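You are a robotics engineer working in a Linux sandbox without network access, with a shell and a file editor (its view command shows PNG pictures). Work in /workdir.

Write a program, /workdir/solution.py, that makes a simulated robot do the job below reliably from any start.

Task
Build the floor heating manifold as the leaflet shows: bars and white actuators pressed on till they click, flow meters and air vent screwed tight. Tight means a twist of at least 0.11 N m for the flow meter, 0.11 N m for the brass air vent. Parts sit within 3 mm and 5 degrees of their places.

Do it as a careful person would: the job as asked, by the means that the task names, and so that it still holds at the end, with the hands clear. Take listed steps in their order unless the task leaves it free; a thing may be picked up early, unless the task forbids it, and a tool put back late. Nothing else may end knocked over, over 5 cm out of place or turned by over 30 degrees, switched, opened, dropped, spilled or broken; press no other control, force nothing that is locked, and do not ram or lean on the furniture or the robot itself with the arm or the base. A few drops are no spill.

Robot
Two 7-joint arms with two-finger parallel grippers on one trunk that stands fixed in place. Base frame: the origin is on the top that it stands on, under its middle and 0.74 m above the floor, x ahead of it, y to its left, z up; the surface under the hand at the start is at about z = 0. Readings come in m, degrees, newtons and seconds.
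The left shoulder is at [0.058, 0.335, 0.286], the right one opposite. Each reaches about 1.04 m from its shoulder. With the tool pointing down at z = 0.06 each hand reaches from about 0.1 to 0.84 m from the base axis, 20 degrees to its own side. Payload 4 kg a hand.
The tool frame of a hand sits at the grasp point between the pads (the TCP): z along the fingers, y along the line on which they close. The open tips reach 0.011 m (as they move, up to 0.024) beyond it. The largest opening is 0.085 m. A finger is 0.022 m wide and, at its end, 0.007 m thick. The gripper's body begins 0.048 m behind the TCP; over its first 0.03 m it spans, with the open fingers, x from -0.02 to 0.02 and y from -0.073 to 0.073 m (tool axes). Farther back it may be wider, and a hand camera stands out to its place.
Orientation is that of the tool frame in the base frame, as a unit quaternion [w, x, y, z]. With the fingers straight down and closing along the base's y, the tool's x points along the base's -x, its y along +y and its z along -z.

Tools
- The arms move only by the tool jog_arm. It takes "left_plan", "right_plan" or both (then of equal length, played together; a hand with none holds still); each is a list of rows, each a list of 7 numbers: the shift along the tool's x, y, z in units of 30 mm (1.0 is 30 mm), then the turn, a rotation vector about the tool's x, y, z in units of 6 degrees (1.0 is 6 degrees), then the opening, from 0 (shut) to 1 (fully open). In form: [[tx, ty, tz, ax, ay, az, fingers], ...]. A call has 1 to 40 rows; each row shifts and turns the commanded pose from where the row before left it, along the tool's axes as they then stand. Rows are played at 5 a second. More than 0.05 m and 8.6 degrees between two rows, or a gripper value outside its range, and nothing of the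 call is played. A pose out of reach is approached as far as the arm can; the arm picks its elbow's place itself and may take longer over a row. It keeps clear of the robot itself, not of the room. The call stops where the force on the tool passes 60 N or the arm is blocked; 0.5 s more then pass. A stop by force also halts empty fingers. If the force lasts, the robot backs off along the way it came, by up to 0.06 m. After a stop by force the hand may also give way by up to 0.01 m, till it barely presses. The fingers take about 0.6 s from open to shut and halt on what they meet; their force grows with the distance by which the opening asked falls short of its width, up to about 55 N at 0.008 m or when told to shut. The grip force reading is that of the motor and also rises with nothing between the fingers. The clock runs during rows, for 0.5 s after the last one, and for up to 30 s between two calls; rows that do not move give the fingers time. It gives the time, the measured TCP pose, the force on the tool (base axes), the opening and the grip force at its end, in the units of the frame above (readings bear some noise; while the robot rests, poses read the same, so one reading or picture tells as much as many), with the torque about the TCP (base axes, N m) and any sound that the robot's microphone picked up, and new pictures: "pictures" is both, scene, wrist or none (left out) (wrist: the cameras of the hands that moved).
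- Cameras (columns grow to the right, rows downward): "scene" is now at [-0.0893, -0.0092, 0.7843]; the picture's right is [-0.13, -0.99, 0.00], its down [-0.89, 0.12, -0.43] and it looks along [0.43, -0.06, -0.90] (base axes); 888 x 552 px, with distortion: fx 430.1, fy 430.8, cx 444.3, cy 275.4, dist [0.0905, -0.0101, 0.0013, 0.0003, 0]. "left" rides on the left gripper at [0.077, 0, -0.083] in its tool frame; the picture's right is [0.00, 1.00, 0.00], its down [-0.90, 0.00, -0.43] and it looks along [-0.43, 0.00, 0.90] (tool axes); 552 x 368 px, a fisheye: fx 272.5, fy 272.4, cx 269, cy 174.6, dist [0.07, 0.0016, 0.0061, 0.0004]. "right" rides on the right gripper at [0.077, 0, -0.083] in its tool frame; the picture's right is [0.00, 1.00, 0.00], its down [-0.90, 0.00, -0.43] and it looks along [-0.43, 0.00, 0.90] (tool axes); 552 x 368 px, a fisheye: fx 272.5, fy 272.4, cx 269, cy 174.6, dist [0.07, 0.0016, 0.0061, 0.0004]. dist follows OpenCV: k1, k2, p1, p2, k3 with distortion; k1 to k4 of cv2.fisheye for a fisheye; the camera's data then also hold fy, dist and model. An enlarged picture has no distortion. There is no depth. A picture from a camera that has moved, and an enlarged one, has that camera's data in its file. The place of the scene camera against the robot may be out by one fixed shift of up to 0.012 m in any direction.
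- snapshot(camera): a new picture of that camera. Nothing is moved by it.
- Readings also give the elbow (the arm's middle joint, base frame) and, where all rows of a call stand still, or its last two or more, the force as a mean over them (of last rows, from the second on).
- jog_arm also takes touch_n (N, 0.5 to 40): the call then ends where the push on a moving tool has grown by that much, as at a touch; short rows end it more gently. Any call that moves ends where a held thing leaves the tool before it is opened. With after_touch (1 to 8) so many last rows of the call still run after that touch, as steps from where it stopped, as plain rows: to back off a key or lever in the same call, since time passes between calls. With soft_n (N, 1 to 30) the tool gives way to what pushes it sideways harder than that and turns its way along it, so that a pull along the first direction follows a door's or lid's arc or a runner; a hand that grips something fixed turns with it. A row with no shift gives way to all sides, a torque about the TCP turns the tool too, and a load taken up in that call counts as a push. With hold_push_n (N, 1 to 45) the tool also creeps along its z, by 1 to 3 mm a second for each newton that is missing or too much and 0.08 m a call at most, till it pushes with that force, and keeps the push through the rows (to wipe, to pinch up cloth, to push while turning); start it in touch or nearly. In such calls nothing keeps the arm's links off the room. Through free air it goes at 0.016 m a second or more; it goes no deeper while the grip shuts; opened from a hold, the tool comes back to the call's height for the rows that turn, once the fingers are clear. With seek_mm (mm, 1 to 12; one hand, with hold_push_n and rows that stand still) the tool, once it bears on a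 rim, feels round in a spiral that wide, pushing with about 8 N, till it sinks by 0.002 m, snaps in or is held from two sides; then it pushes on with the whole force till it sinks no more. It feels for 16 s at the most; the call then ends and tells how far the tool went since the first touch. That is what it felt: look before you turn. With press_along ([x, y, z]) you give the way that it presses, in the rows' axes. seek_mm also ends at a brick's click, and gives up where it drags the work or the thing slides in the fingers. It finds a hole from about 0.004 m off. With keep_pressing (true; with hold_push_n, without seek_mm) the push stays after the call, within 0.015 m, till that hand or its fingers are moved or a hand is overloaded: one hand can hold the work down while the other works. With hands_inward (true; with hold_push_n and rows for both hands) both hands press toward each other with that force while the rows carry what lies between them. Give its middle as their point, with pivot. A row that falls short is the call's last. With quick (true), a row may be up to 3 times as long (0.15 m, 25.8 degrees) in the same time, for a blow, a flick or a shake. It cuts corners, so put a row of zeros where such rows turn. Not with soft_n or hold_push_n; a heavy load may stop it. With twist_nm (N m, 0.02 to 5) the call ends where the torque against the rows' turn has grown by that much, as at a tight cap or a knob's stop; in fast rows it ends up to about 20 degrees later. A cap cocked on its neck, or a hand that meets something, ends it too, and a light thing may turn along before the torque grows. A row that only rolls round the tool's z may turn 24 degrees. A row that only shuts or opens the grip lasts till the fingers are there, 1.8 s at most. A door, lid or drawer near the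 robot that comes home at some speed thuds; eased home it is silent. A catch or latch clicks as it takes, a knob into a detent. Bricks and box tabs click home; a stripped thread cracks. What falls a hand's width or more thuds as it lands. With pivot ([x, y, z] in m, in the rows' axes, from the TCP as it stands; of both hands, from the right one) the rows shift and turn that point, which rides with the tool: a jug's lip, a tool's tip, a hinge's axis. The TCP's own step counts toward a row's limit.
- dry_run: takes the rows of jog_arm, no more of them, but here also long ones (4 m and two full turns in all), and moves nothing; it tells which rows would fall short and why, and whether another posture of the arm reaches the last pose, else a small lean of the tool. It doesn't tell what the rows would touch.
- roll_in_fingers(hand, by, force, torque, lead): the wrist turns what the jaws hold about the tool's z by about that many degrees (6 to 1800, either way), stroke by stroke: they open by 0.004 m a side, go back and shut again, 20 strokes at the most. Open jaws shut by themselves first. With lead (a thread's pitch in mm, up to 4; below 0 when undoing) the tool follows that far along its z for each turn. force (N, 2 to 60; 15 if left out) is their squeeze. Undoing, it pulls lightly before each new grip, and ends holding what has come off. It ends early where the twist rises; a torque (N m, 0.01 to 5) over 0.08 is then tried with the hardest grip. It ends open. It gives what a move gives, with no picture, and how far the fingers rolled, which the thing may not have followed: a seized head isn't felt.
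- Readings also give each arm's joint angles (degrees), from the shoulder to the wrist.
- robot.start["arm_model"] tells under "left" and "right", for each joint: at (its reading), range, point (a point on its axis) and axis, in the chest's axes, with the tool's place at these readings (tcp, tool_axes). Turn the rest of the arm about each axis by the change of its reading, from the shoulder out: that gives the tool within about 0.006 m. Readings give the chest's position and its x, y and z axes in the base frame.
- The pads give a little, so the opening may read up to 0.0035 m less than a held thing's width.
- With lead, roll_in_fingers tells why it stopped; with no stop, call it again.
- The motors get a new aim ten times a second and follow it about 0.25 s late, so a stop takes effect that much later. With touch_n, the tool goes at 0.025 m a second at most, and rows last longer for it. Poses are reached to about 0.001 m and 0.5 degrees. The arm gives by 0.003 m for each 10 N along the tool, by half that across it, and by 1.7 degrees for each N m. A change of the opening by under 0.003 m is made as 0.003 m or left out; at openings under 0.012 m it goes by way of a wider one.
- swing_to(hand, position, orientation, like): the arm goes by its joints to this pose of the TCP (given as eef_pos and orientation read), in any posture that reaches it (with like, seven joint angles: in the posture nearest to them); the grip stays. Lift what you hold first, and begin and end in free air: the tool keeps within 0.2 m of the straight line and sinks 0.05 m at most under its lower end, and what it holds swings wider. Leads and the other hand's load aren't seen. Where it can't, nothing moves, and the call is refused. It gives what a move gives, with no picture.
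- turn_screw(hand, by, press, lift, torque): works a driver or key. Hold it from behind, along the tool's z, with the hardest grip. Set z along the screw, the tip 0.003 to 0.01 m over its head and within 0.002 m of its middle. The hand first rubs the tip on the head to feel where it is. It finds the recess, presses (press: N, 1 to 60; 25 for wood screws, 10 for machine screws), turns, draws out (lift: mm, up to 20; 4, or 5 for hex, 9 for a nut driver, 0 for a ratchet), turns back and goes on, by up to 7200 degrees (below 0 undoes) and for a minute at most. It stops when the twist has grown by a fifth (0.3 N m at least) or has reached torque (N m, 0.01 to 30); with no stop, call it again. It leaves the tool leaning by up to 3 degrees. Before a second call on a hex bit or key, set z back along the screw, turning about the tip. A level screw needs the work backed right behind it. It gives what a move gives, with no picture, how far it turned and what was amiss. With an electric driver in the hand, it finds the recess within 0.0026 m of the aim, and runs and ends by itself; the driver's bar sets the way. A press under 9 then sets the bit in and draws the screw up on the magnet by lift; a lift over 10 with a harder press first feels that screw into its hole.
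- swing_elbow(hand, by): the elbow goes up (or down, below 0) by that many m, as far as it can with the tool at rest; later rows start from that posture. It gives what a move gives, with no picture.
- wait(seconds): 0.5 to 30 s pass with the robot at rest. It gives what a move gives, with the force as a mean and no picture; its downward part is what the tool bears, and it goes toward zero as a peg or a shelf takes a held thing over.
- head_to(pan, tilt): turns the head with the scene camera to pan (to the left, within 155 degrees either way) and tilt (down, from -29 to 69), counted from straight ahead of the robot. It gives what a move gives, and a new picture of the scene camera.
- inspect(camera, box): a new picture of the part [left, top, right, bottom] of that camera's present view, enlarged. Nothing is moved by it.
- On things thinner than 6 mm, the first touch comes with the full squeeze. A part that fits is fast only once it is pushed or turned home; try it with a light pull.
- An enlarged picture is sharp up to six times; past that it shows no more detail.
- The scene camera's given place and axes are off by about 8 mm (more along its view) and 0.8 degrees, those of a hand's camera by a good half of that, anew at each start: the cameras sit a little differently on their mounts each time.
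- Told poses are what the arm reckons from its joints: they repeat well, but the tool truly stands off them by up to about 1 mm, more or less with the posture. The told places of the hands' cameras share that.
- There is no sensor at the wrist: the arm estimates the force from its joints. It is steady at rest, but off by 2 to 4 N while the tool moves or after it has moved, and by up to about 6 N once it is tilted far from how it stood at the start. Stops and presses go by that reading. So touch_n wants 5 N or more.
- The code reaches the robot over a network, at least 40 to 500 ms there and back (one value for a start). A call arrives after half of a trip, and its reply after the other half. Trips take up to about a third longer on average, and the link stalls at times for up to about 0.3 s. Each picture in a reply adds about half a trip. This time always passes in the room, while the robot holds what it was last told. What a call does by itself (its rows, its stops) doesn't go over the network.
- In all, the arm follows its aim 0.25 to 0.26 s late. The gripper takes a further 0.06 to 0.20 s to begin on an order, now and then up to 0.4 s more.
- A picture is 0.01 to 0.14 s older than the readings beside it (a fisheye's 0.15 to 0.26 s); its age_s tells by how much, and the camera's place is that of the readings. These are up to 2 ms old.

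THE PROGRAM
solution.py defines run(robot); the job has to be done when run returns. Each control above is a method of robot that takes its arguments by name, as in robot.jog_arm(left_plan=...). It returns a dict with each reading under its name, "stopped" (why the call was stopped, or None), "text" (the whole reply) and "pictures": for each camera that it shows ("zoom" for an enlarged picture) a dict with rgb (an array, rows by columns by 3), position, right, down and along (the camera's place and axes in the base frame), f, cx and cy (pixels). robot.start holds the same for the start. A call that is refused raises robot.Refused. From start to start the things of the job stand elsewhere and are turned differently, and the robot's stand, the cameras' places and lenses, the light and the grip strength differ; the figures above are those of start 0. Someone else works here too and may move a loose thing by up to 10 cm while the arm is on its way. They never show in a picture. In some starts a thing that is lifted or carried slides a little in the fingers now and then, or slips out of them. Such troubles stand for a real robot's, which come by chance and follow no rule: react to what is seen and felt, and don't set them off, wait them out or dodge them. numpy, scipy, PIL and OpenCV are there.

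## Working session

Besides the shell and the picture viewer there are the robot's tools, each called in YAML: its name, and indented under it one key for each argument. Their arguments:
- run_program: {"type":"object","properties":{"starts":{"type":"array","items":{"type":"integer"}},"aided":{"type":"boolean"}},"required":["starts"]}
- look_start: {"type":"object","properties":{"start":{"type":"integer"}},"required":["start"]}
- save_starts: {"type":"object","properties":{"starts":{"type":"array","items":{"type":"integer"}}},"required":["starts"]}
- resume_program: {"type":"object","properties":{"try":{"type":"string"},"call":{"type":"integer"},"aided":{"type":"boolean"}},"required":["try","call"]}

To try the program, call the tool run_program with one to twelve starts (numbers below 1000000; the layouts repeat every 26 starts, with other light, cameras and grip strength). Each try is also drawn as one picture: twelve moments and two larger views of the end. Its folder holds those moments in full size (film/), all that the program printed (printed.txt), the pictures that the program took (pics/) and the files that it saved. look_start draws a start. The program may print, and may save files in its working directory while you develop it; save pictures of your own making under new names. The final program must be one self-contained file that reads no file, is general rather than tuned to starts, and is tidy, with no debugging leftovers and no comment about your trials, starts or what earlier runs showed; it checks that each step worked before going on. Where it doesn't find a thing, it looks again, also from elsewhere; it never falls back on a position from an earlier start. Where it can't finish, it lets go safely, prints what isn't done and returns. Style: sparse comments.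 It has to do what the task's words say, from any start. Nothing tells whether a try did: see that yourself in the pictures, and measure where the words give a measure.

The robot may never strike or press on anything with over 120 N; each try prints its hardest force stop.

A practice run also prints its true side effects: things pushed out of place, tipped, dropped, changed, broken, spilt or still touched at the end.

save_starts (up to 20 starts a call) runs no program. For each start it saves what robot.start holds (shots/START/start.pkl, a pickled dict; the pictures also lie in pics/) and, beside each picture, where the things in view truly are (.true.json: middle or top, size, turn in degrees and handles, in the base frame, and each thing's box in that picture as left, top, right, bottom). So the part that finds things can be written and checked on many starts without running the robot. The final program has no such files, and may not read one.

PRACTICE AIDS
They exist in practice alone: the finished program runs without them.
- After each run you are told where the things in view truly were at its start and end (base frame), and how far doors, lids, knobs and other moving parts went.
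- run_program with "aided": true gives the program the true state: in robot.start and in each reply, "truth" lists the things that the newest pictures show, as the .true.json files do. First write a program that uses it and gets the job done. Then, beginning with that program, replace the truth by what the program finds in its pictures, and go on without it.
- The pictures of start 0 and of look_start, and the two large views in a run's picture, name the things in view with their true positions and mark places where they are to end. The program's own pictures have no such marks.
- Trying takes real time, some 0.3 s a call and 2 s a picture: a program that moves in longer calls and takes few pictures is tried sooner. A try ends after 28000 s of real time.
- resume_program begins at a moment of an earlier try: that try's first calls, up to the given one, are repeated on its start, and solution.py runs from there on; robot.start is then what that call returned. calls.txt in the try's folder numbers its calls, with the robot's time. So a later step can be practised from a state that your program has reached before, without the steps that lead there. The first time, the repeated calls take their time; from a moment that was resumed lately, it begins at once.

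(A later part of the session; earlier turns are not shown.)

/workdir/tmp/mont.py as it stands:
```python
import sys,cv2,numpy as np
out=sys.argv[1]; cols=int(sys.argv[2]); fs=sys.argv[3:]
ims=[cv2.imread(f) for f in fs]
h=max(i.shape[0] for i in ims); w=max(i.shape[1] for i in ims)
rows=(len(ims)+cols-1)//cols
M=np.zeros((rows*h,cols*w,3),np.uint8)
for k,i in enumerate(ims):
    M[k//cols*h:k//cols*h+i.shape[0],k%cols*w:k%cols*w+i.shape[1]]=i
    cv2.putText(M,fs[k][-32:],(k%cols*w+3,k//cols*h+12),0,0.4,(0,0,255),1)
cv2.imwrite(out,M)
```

View /workdir/tmp/m.png

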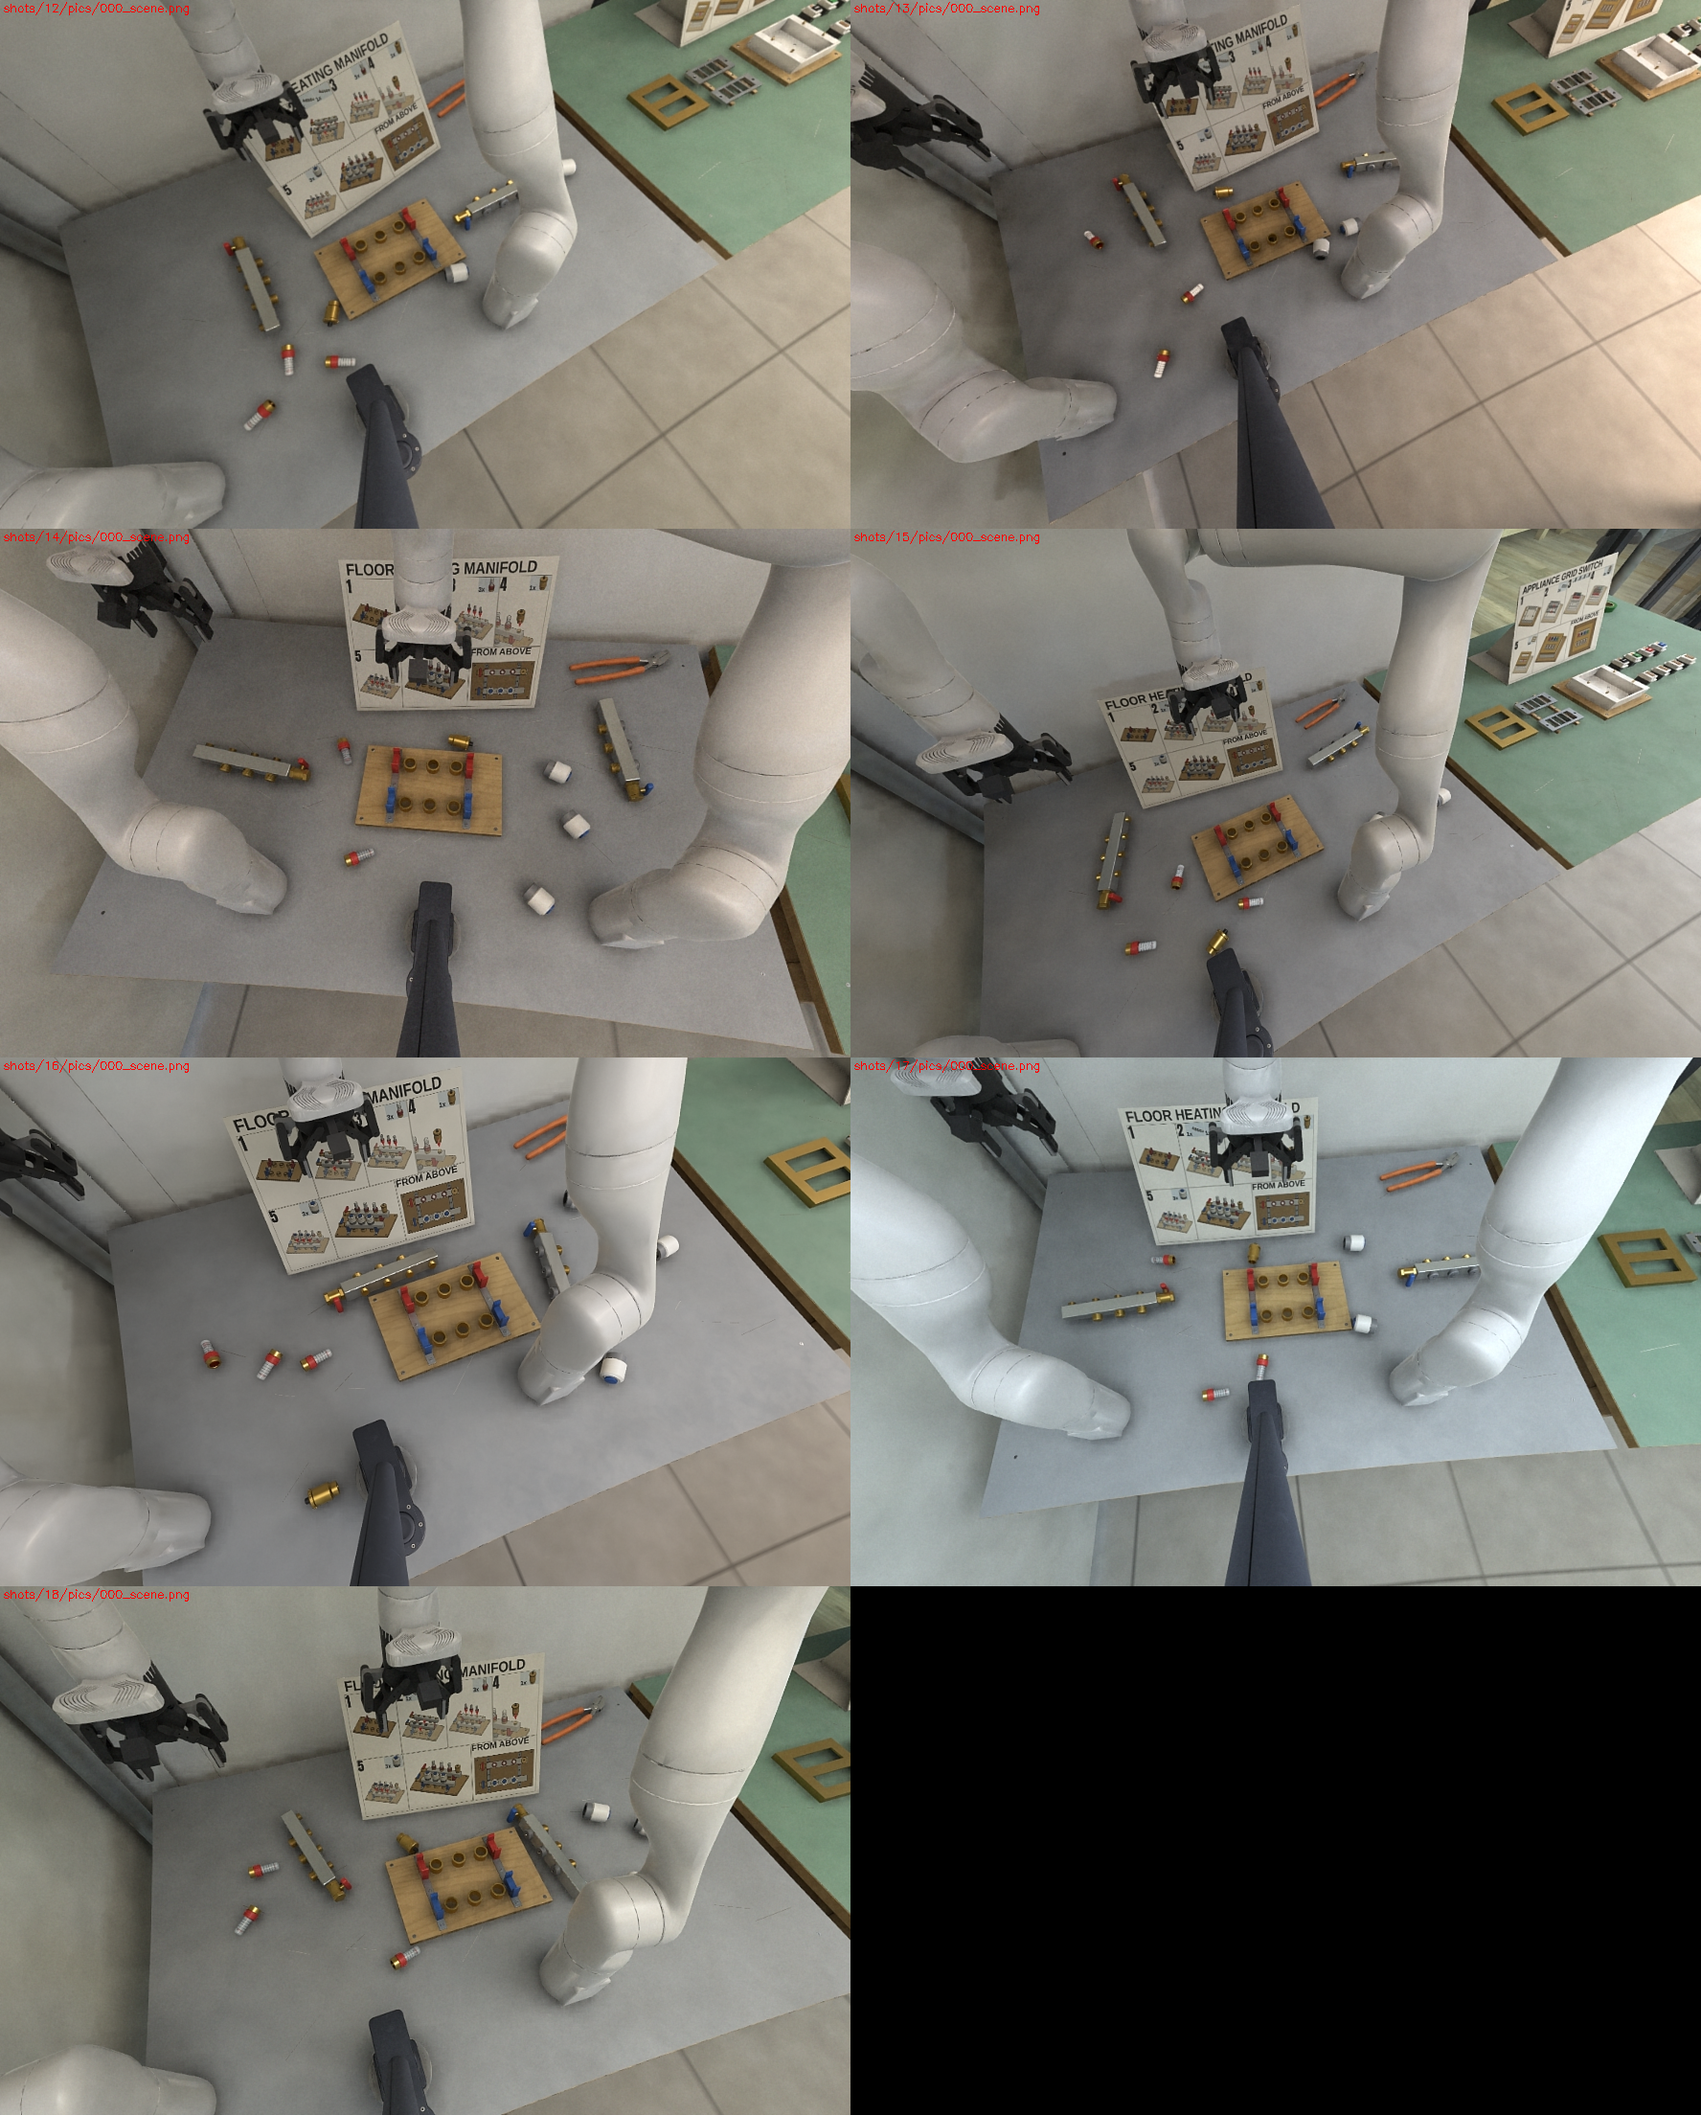

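View /workdir/tmp/m2.png

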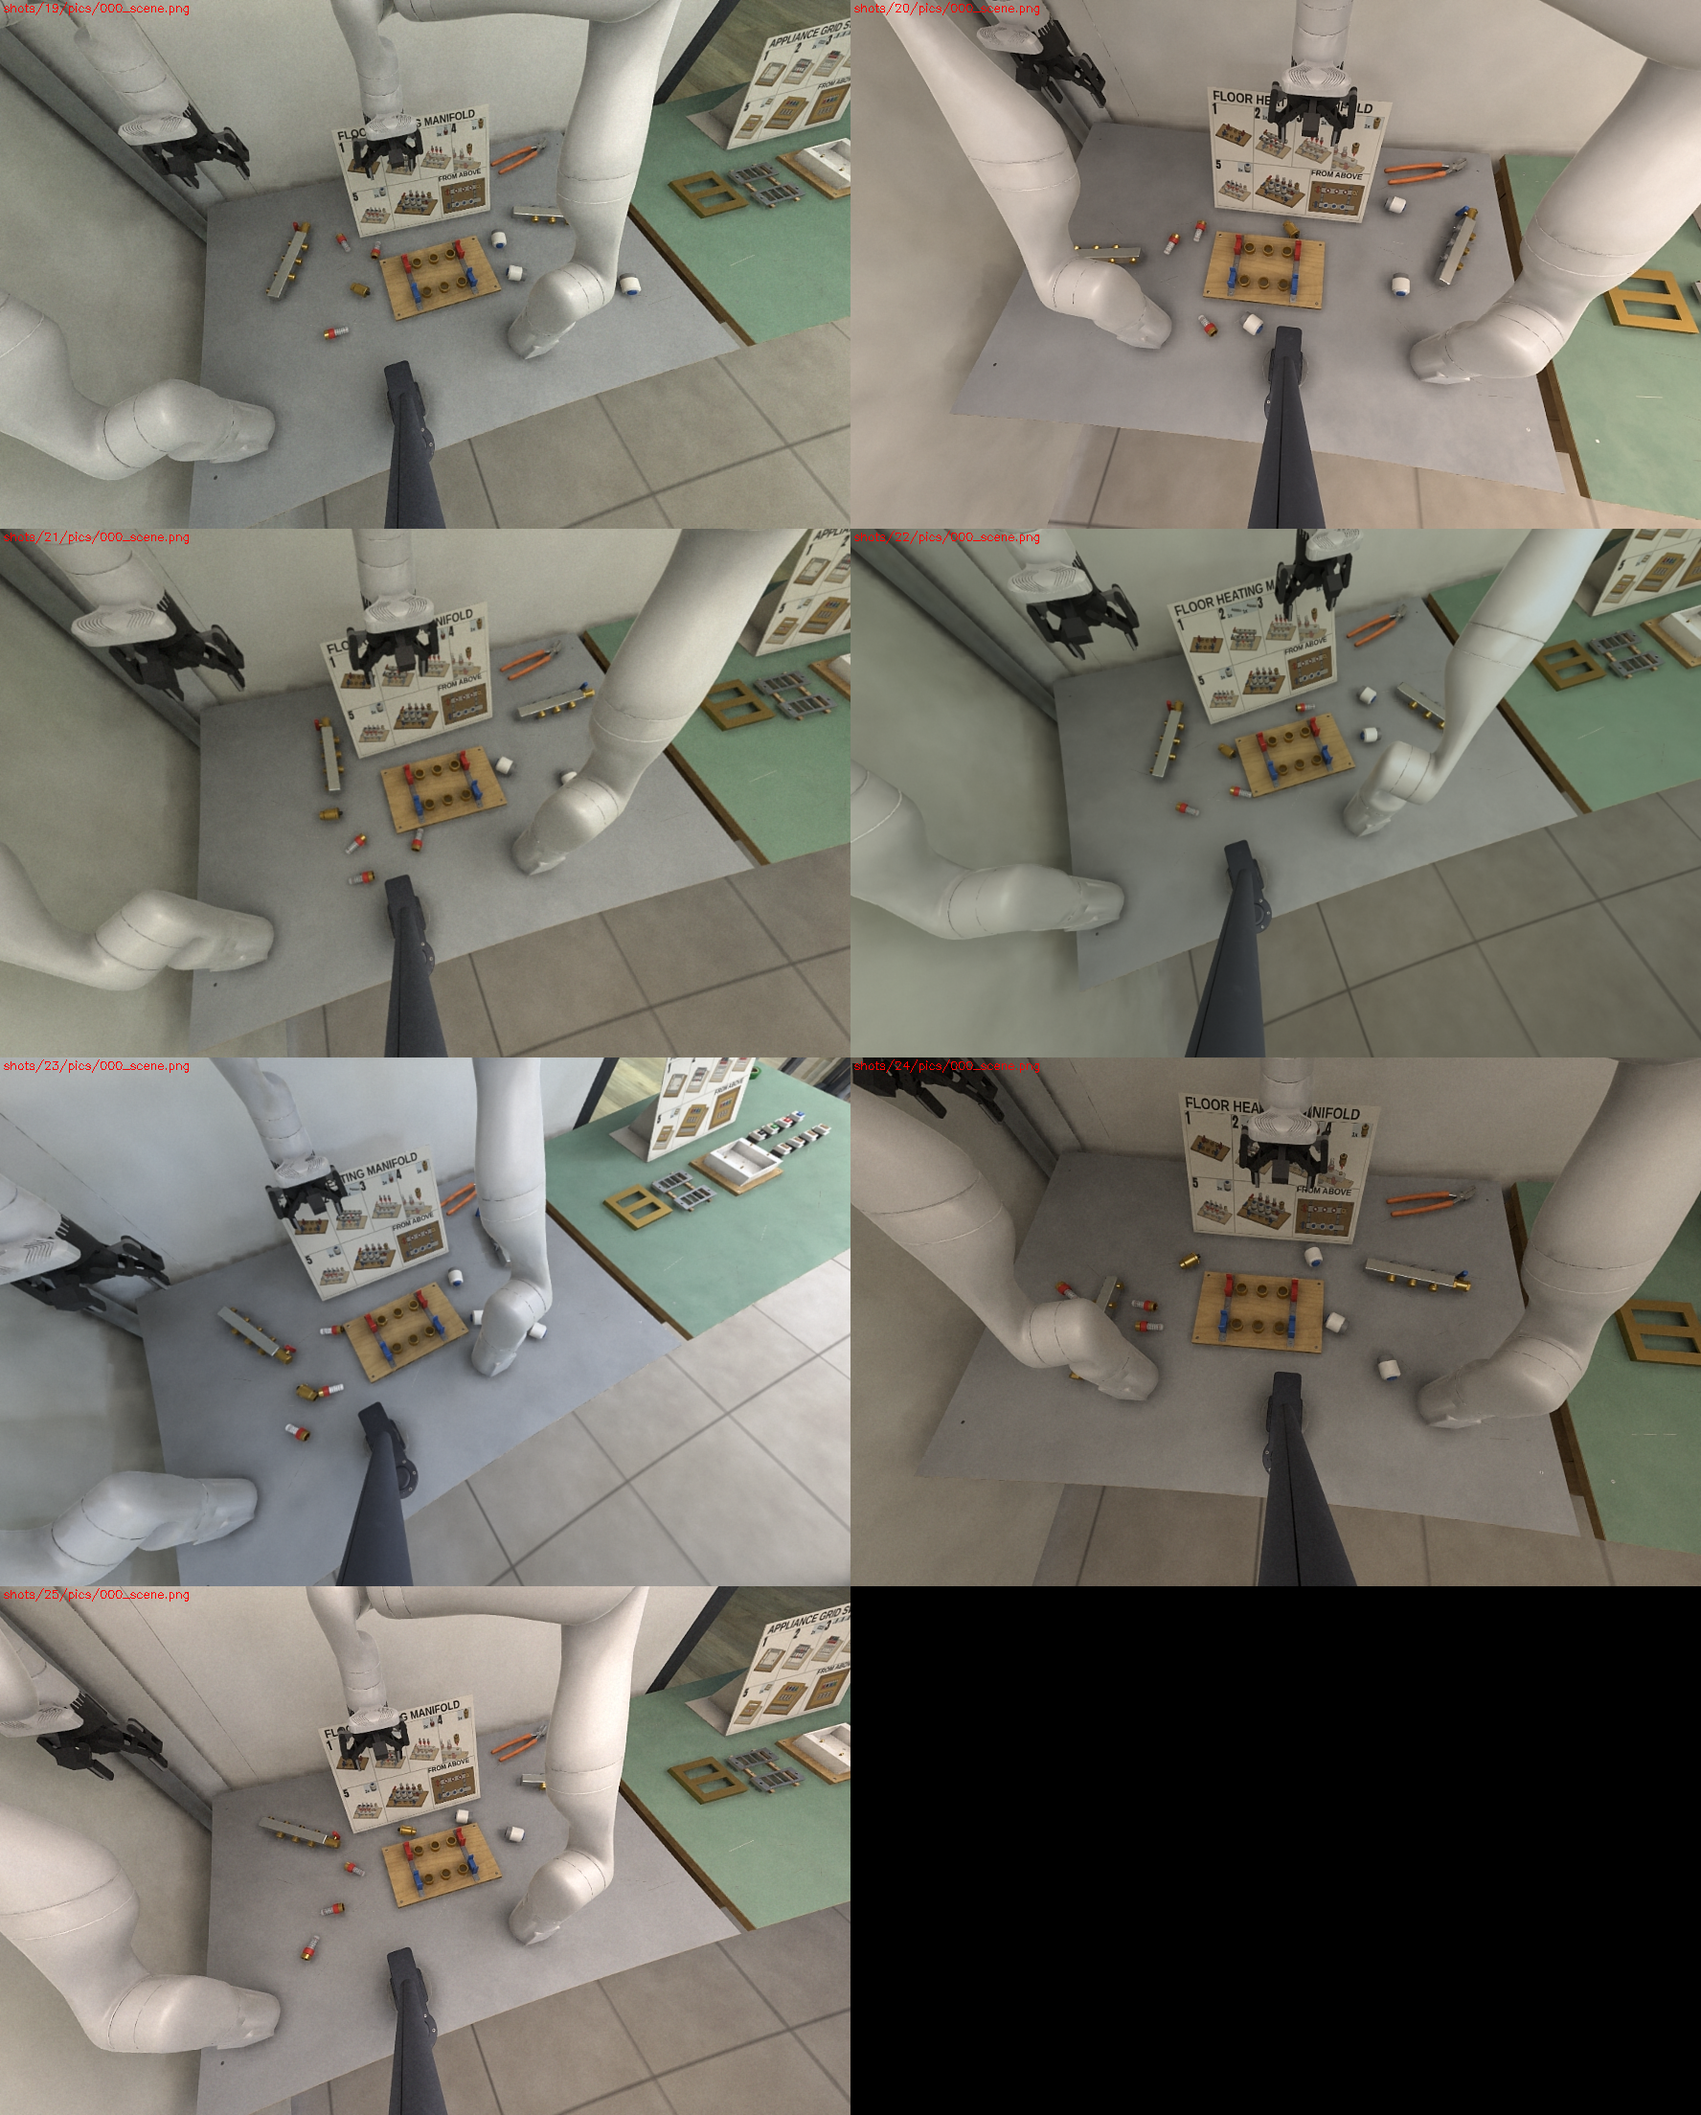

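```bash
cd /workdir; cat > solution.py <<'E'
import numpy as np
def run(robot):
    for box in ([255,70,485,250],[270,115,380,190],[370,100,480,175],[300,170,410,245],[390,150,500,225],[355,230,540,360],[215,265,355,375]):
        r=robot.inspect(camera='scene',box=box)
        print(r['text'])
        z=r['pictures']['zoom']; print({k:v for k,v in z.items() if k!='rgb'}, z['rgb'].shape)
    print(robot.start.get('truth'))
    print([m for m in dir(robot)])
    print(robot.dry_run(left_plan=[[0,0,3,0,0,0,1],[-30,0,0,0,0,0,1]]))
E
```

```text
(no output)
```

run_program:
  starts: [10]
  aided: true

```text
start 10: the program ran to its end; ended at 1 s after 8 calls; force stops 0; side effects: none; picture: runs/003_start10/film.png
truly, at the start (base frame, m): red manifold bar middle [0.369, 0.151, 0.018], turned 101.0 degrees; blue manifold bar middle [0.423, -0.566, 0.018], turned -52.0 degrees; flow meter middle [0.193, 0.071, 0.012], turned 37.0 degrees; flow meter middle [0.555, 0.139, 0.012], turned 74.0 degrees; valve actuator middle [0.22, -0.352, 0.02], turned -57.0 degrees; flow meter middle [0.144, 0.159, 0.012], turned -114.0 degrees; valve actuator middle [0.182, -0.627, 0.02], turned -83.0 degrees; brass air vent middle [0.28, 0.167, 0.015], turned -71.0 degrees; water pump pliers middle [0.66, -0.611, 0.008], turned -76.0 degrees
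truly, at the end (base frame, m): red manifold bar middle [0.369, 0.151, 0.018], turned 101.0 degrees; blue manifold bar middle [0.423, -0.566, 0.018], turned -52.0 degrees; flow meter middle [0.193, 0.071, 0.012], turned 37.0 degrees; flow meter middle [0.555, 0.139, 0.012], turned 74.0 degrees; valve actuator middle [0.22, -0.352, 0.02], turned -57.0 degrees; flow meter middle [0.144, 0.159, 0.012], turned -114.0 degrees; valve actuator middle [0.182, -0.627, 0.02], turned -83.0 degrees; brass air vent middle [0.28, 0.167, 0.015], turned -71.0 degrees; water pump pliers middle [0.66, -0.611, 0.008], turned -76.0 degrees
.167, 0.015], 'size': [0.031, 0.031, 0.055], 'yaw': -71.0, 'tilt': 88, 'foot_top_z': [-0.001, 0.032]}, {'name': 'water pump pliers', 'centre': [0.66, -0.611, 0.008], 'size': [0.243, 0.058, 0.017], 'yaw': -76.0, 'tilt': 1, 'foot_top_z': [-0.002, 0.018], 'handles': [[0.647, -0.556, 0.007]]}]
['Refused', '__class__', '__delattr__', '__dict__', '__dir__', '__doc__', '__eq__', '__firstlineno__', '__format__', '__ge__', '__getattr__', '__getattribute__', '__getstate__', '__gt__', '__hash__', '__init__', '__init_subclass__', '__le__', '__lt__', '__module__', '__ne__', '__new__', '__reduce__', '__reduce_ex__', '__repr__', '__setattr__', '__sizeof__', '__static_attributes__', '__str__', '__subclasshook__', '__weakref__', '_answer', '_n', 'start']
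{'stopped': None, 'text': 'left hand would fall short: row 2 (row 2: joint 7 at its end (1 is at the shoulder); short by 0.6 m and 0.0 degrees; no clear posture reaches the last pose from here)', 'left hand would fall short': 'row 2 (row 2: joint 7 at its end (1 is at the shoulder); short by 0.6 m and 0.0 degrees; no clear posture reaches the last pose from here)', 'truth': [{'name': 'red manifold bar', 'centre': [0.369, 0.151, 0.018], 'size': [0.248, 0.042, 0.06], 'yaw': 101.0, 'tilt': 80, 'foot_top_z': [-0.008, 0.043]}, {'name': 'blue manifold bar', 'centre': [0.423, -0.566, 0.018], 'size': [0.248, 0.042, 0.06], 'yaw': -52.0, 'tilt': 80, 'foot_top_z': [-0.008, 0.043]}, {'name': 'flow meter', 'centre': [0.193, 0.071, 0.012], 'size': [0.025, 0.025, 0.058], 'yaw': 37.0, 'tilt': 98, 'foot_top_z': [-0.005, 0.028]}, {'name': 'flow meter', 'centre': [0.555, 0.139, 0.012], 'size': [0.025, 0.025, 0.058], 'yaw': 74.0, 'tilt': 98, 'foot_top_z': [-0.005, 0.028]}, {'name': 'valve actuator', 'centre': [0.22, -0.352, 0.02], 'size': [0.04, 0.04, 0.052], 'yaw': -57.0, 'tilt': 90, 'foot_top_z': [0.0, 0.04]}, {'name': 'flow meter', 'centre': [0.144, 0.159, 0.012], 'size': [0.025, 0.025, 0.058], 'yaw': -114.0, 'tilt': 98, 'foot_top_z': [-0.005, 0.028]}, {'name': 'valve actuator', 'centre': [0.182, -0.627, 0.02], 'size': [0.04, 0.04, 0.052], 'yaw': -83.0, 'tilt': 90, 'foot_top_z': [0.0, 0.04]}, {'name': 'brass air vent', 'centre': [0.28, 0.167, 0.015], 'size': [0.031, 0.031, 0.055], 'yaw': -71.0, 'tilt': 88, 'foot_top_z': [-0.001, 0.032]}, {'name': 'water pump pliers', 'centre': [0.66, -0.611, 0.008], 'size': [0.243, 0.058, 0.017], 'yaw': -76.0, 'tilt': 1, 'foot_top_z': [-0.002, 0.018], 'handles': [[0.647, -0.556, 0.007]]}], 'pictures': {}}
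```

```bash
cd /workdir; ls -R runs; cat runs/003_start10/calls.txt; cut -c1-400 runs/003_start10/printed.txt | head -12; python3 tmp/mont.py tmp/m.png 2 runs/003_start10/pics/*{2,3,4,5}*zoom*.png
```

```text
runs:
003_start10

runs/003_start10:
calls.txt
film
film.png
pics
printed.txt
solution.py

runs/003_start10/film:
00_0s.png
01_0s.png
02_0s.png
03_0s.png
04_0s.png
05_0s.png
06_1s.png
07_1s.png
08_1s.png
09_1s.png
10_1s.png
11_1s.png

runs/003_start10/pics:
000_left.json
000_left.png
000_right.json
000_right.png
000_scene.json
000_scene.png
001_zoom.json
001_zoom.png
002_zoom.json
002_zoom.png
003_zoom.json
003_zoom.png
004_zoom.json
004_zoom.png
005_zoom.json
005_zoom.png
006_zoom.json
006_zoom.png
007_zoom.json
007_zoom.png
1 0.1 s inspect
2 0.2 s inspect
3 0.4 s inspect
4 0.5 s inspect
5 0.7 s inspect
6 0.8 s inspect
7 1.0 s inspect
8 1.1 s dry_run
3.13 times; it has an f, cx and cy of its own
{'position': array([-0.0886, -0.0292,  0.7892]), 'right': array([-0.3778, -0.9259,  0.    ]), 'down': array([-0.8057,  0.3288, -0.4927]), 'along': array([ 0.4562, -0.1861, -0.8702]), 'f': 1183.0, 'cx': 670.6, 'cy': 627.3, 'age_s': 0.1} (549, 888, 3)
7.43 times; it has an f, cx and cy of its own
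{'position': array([-0.0886, -0.0292,  0.7892]), 'right': array([-0.3778, -0.9259,  0.    ]), 'down': array([-0.8057,  0.3288, -0.4927]), 'along': array([ 0.4562, -0.1861, -0.8702]), 'f': 2805.4, 'cx': 1312.7, 'cy': 1170.2, 'age_s': 0.108} (549, 888, 3)
7.55 times; it has an f, cx and cy of its own
{'position': array([-0.0886, -0.0292,  0.7892]), 'right': array([-0.3778, -0.9259,  0.    ]), 'down': array([-0.8057,  0.3288, -0.4927]), 'along': array([ 0.4562, -0.1861, -0.8702]), 'f': 2853.3, 'cx': 588.1, 'cy': 1300.4, 'age_s': 0.115} (549, 888, 3)
7.37 times; it has an f, cx and cy of its own
{'position': array([-0.0886, -0.0292,  0.7892]), 'right': array([-0.3778, -0.9259,  0.    ]), 'down': array([-0.8057,  0.3288, -0.4927]), 'along': array([ 0.4562, -0.1861, -0.8702]), 'f': 2785.0, 'cx': 1094.9, 'cy': 770.8, 'age_s': 0.099} (549, 888, 3)
7.43 times; it has an f, cx and cy of its own
{'position': array([-0.0886, -0.0292,  0.7892]), 'right': array([-0.3778, -0.9259,  0.    ]), 'down': array([-0.8057,  0.3288, -0.4927]), 'along': array([ 0.4562, -0.1861, -0.8702]), 'f': 2805.4, 'cx': 439.0, 'cy': 921.8, 'age_s': 0.117} (549, 888, 3)
4.25 times; it has an f, cx and cy of its own
{'position': array([-0.0886, -0.0292,  0.7892]), 'right': array([-0.3778, -0.9259,  0.    ]), 'down': array([-0.8057,  0.3288, -0.4927]), 'along': array([ 0.4562, -0.1861, -0.8702]), 'f': 1605.7, 'cx': 430.7, 'cy': 192.3, 'age_s': 0.101} (549, 888, 3)
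```

```bash
cd /workdir; python3 tmp/mont.py tmp/m.png 2 runs/003_start10/pics/00{2,3,4,5,6,7}_zoom.png
```

```text
(no output)
```

View /workdir/tmp/m.png

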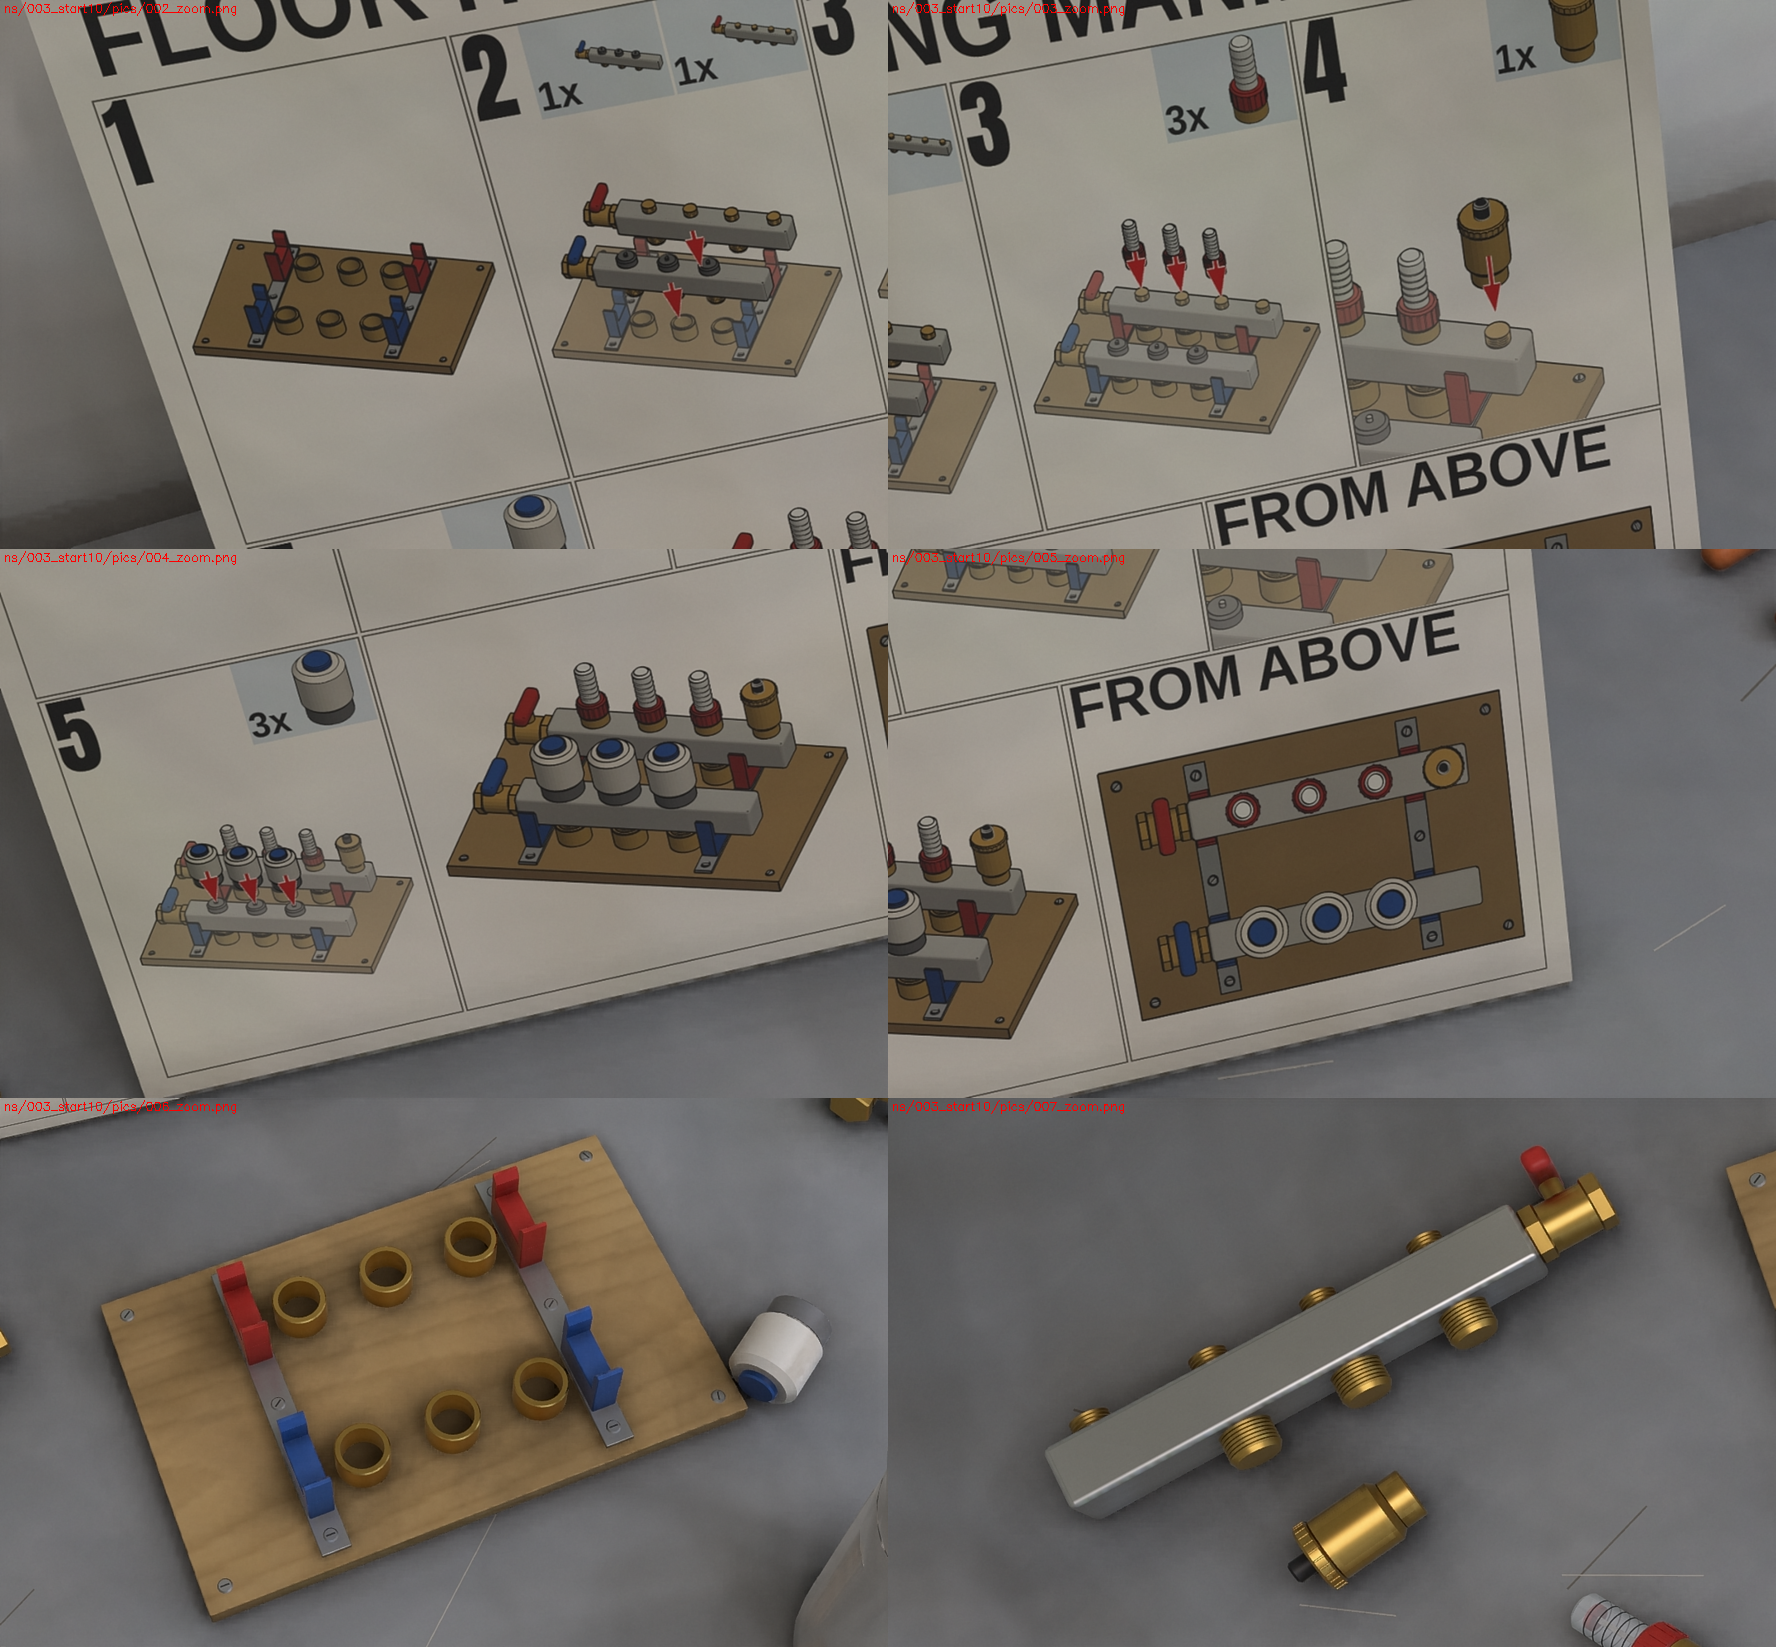

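View /workdir/runs/003_start10/film.png

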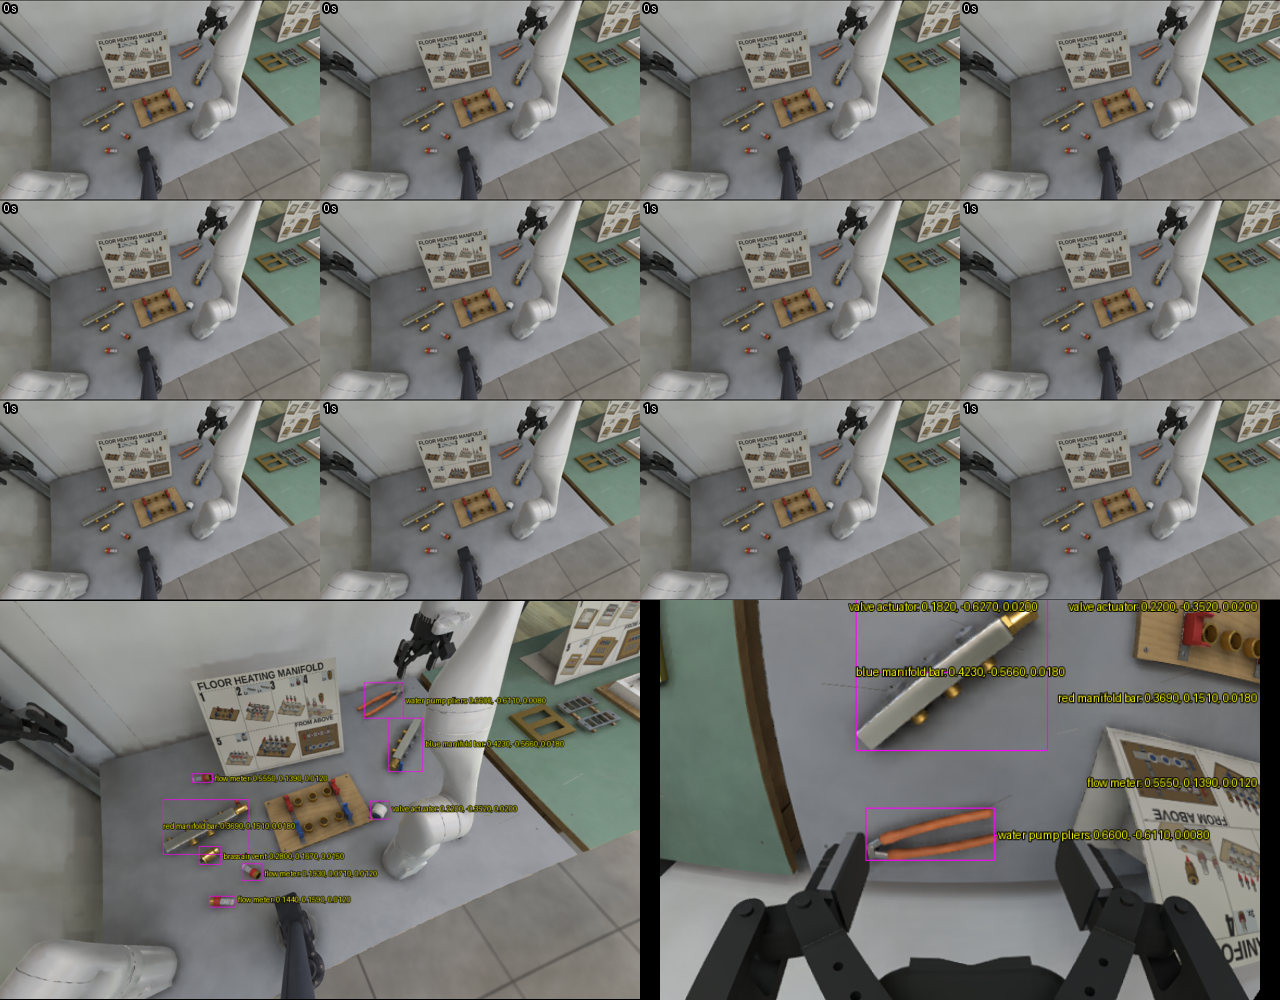

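```bash
cd /workdir; mkdir -p dev; cat > dev/base0.py <<'E'
import pickle, time
import numpy as np
from scipy.spatial.transform import Rotation as Rot

def pose(p, R):
    T = np.eye(4); T[:3, :3] = R; T[:3, 3] = p; return T
def rot(axis, deg):
    a = np.array(axis, float); return Rot.from_rotvec(a / np.linalg.norm(a) * np.radians(deg)).as_matrix()
DOWN = np.diag([-1., 1, -1])
def down(x, y, z, yaw=0, pitch=0):
    return pose([x, y, z], rot([0, 0, 1], yaw) @ DOWN @ rot([0, 1, 0], pitch))
class Bot:
    def __init__(s, robot):
        s.r = robot; s.last = robot.start; s.grip = {'left': 1., 'right': 1.}; s.log = []; s.shots = []
    def T(s, h):
        q = s.last[h + '_orientation']
        return pose(s.last[h + '_eef_pos'], Rot.from_quat([q[1], q[2], q[3], q[0]]).as_matrix())
    def call(s, name, **k):
        r = getattr(s.r, name)(**k)
        if 'left_eef_pos' in r or 'right_eef_pos' in r: s.last = {**s.last, **r}
        s.log.append((name, k, {a: b for a, b in r.items() if a != 'pictures'}))
        return r
    def rows(s, A, B, g, step=0.04, turn=8.):
        rv = Rot.from_matrix(A[:3, :3].T @ B[:3, :3]).as_rotvec()
        d = B[:3, 3] - A[:3, 3]
        n = int(max(1, np.ceil(np.linalg.norm(d) / step), np.ceil(np.degrees(np.linalg.norm(rv)) / turn)))
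        out = []
        for i in range(n):
            R = A[:3, :3] @ Rot.from_rotvec(rv * i / n).as_matrix()
            out.append([*map(float, R.T @ d / n / 0.03), *map(float, np.degrees(rv) / n / 6), g])
        return out
    def go(s, h, B, step=0.04, turn=8., **k):
        rows = s.rows(s.T(h), B, s.grip[h], step, turn)
        for i in range(0, len(rows), 40):
            r = s.call('jog_arm', **{h + '_plan': rows[i:i + 40]}, **k)
        E = np.linalg.inv(B) @ s.T(h)
        print(h, 'go', B[:3, 3].round(3), 'err', (E[:3, 3] * 1000).round(1), np.degrees(Rot.from_matrix(E[:3, :3]).as_rotvec()).round(1), s.last[h + '_joint angles'], r['stopped'])
        return r
    def fingers(s, h, w, n=1):
        s.grip[h] = float(np.clip(w / 0.085, 0, 1))
        return s.call('jog_arm', **{h + '_plan': [[0, 0, 0, 0, 0, 0, s.grip[h]]] * n})
    def shot(s, cam, box=None, tag=''):
        r = s.call('inspect', camera=cam, box=box) if box else s.call('snapshot', camera=cam)
        p = dict(r['pictures']['zoom' if box else cam])
        p.update(cam=cam, tag=tag, left=s.T('left'), right_T=s.T('right'), truth=r.get('truth'), widths=(s.last['left_grip_width'], s.last['right_grip_width']))
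        s.shots.append(p); return p
    def save(s):
        pickle.dump((s.log, s.shots), open('data.pkl', 'wb'))
E
cat dev/base0.py > solution.py; cat >> solution.py <<'E'
def run(robot):
    b=Bot(robot)
    try:
        b.go('left',down(0.35,0.40,0.33))
        cx,cy=0.27,-0.075
        for yaw,z in ((0,0.2),(60,0.2),(-60,0.2),(-120,0.2),(-180,0.2),(-240,0.2)):
            T=down(cx,cy,z,yaw)
            if yaw in (60,-240) and 0: continue
            b.go('right',T)
            print(b.last['text']) if yaw==0 else None
            b.shot('right',tag='board')
            b.shot('right',[60,0,480,280],tag='board')
        b.go('right',down(0.3,-0.3,0.25,-90))
        b.shot('scene')
        for pan,tilt in ((60,30),(100,20),(0,25)):
            r=b.call('head_to',pan=pan,tilt=tilt)
            print(r['text'])
    finally:
        b.save()
E
```

```text
(no output)
```

run_program:
  starts: [0]
  aided: true

```text
start 0: the program ran to its end; ended at 28 s after 24 calls; force stops 0; side effects: none; picture: runs/004_start0/film.png
truly, at the start (base frame, m): red manifold bar middle [0.415, 0.292, 0.018], turned -116.0 degrees; blue manifold bar middle [0.319, -0.288, 0.018], turned -175.0 degrees; flow meter middle [0.168, -0.018, 0.012], turned -105.0 degrees; valve actuator middle [0.321, -0.432, 0.02], turned 5.0 degrees; flow meter middle [0.123, 0.219, 0.012], turned -42.0 degrees; valve actuator middle [0.495, -0.43, 0.02], turned -100.0 degrees; flow meter middle [0.224, 0.349, 0.012], turned -121.0 degrees; valve actuator middle [0.421, -0.175, 0.02], turned 80.0 degrees; brass air vent middle [0.245, 0.156, 0.015], turned 167.0 degrees; manifold leaflet middle [0.576, -0.112, 0.133], turned -86.0 degrees
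truly, at the end (base frame, m): red manifold bar middle [0.415, 0.292, 0.018], turned -116.0 degrees; blue manifold bar middle [0.319, -0.288, 0.018], turned -175.0 degrees; flow meter middle [0.168, -0.018, 0.012], turned -105.0 degrees; valve actuator middle [0.321, -0.432, 0.02], turned 5.0 degrees; flow meter middle [0.123, 0.219, 0.012], turned -42.0 degrees; valve actuator middle [0.495, -0.43, 0.02], turned -100.0 degrees; flow meter middle [0.224, 0.349, 0.012], turned -121.0 degrees; valve actuator middle [0.421, -0.175, 0.02], turned 80.0 degrees; brass air vent middle [0.245, 0.156, 0.015], turned 167.0 degrees; manifold leaflet middle [0.576, -0.112, 0.133], turned -86.0 degrees
6, -51.3] None
right go [ 0.27  -0.075  0.2  ] err [-0.1  0.  -0.2] [0.  0.3 0.1] [54.1, 10.9, 4.1, 116.2, -0.7, 53.1, -109.6] None
right go [ 0.3  -0.3   0.25] err [-0.4  0.   0.6] [-0.   0.2  0.2] [33.3, -6.2, 24.2, 123.3, 2.8, 62.4, 79.4] None
time_s: 24.5
left_eef_pos: [0.3493, 0.3999, 0.3299]
left_orientation: [0.0, 0.0, 1.0, 0.0]
left_wrist_force: [-0.6, -2.1, 0.1]
left_ft_torque: [0.4, 0.01, 0.0]
left_grip_width: 0.0851
left_gripper_force: 0.1
left_joint angles: [-8.5, -1.4, 5.2, 103.7, 0.1, 77.7, -166.3]
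left_elbow: [0.05, 0.334, 0.7058]
right_eef_pos: [0.2999, -0.3001, 0.2494]
right_orientation: [0.0, 0.708, 0.706, -0.001]
right_wrist_force: [-0.1, -1.0, -0.4]
right_ft_torque: [0.05, 0.24, 0.14]
right_grip_width: 0.0851
right_gripper_force: 0.0
right_joint angles: [33.4, -6.2, 24.0, 123.3, 3.0, 62.4, 79.0]
right_elbow: [0.028, -0.3582, 0.704]
chest position: [-0.0, -0.0001, 0.2858]
chest axes: [[1.0, 0.0, 0.0], [0.0, 1.0, 0.0], [0.0, 0.0, 1.0]]
head pan, tilt: [59.9, 30.0]
time_s: 26.1
left_eef_pos: [0.3493, 0.3999, 0.3299]
left_orientation: [0.0, 0.0, 1.0, 0.0]
left_wrist_force: [-0.6, -2.2, 0.1]
left_ft_torque: [0.41, 0.01, 0.0]
left_grip_width: 0.0851
left_gripper_force: 0.1
left_joint angles: [-8.5, -1.4, 5.2, 103.7, 0.1, 77.7, -166.3]
left_elbow: [0.05, 0.334, 0.7058]
right_eef_pos: [0.2999, -0.3001, 0.2493]
right_orientation: [0.0, 0.708, 0.706, -0.001]
right_wrist_force: [-0.2, -1.2, -0.5]
right_ft_torque: [0.06, 0.22, 0.14]
right_grip_width: 0.0851
right_gripper_force: 0.0
right_joint angles: [33.4, -6.1, 24.0, 123.3, 3.0, 62.4, 79.0]
right_elbow: [0.028, -0.3582, 0.704]
chest position: [-0.0, -0.0001, 0.2858]
chest axes: [[1.0, 0.0, 0.0], [0.0, 1.0, 0.0], [0.0, 0.0, 1.0]]
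head pan, tilt: [100.0, 20.1]
time_s: 28.4
left_eef_pos: [0.3493, 0.3999, 0.3299]
left_orientation: [0.0, 0.0, 1.0, 0.0]
left_wrist_force: [-0.8, -2.2, 0.0]
left_ft_torque: [0.42, -0.03, 0.01]
left_grip_width: 0.0851
left_gripper_force: 0.0
left_joint angles: [-8.5, -1.4, 5.2, 103.7, 0.1, 77.7, -166.3]
left_elbow: [0.05, 0.334, 0.7058]
right_eef_pos: [0.2999, -0.3001, 0.2494]
right_orientation: [0.0, 0.708, 0.706, -0.001]
right_wrist_force: [0.0, -1.0, -0.5]
right_ft_torque: [0.03, 0.23, 0.12]
right_grip_width: 0.0851
right_gripper_force: 0.0
right_joint angles: [33.4, -6.2, 24.0, 123.3, 3.0, 62.4, 79.0]
right_elbow: [0.028, -0.3582, 0.704]
chest position: [-0.0, -0.0001, 0.2858]
chest axes: [[1.0, 0.0, 0.0], [0.0, 1.0, 0.0], [0.0, 0.0, 1.0]]
head pan, tilt: [0.1, 25.0]
```

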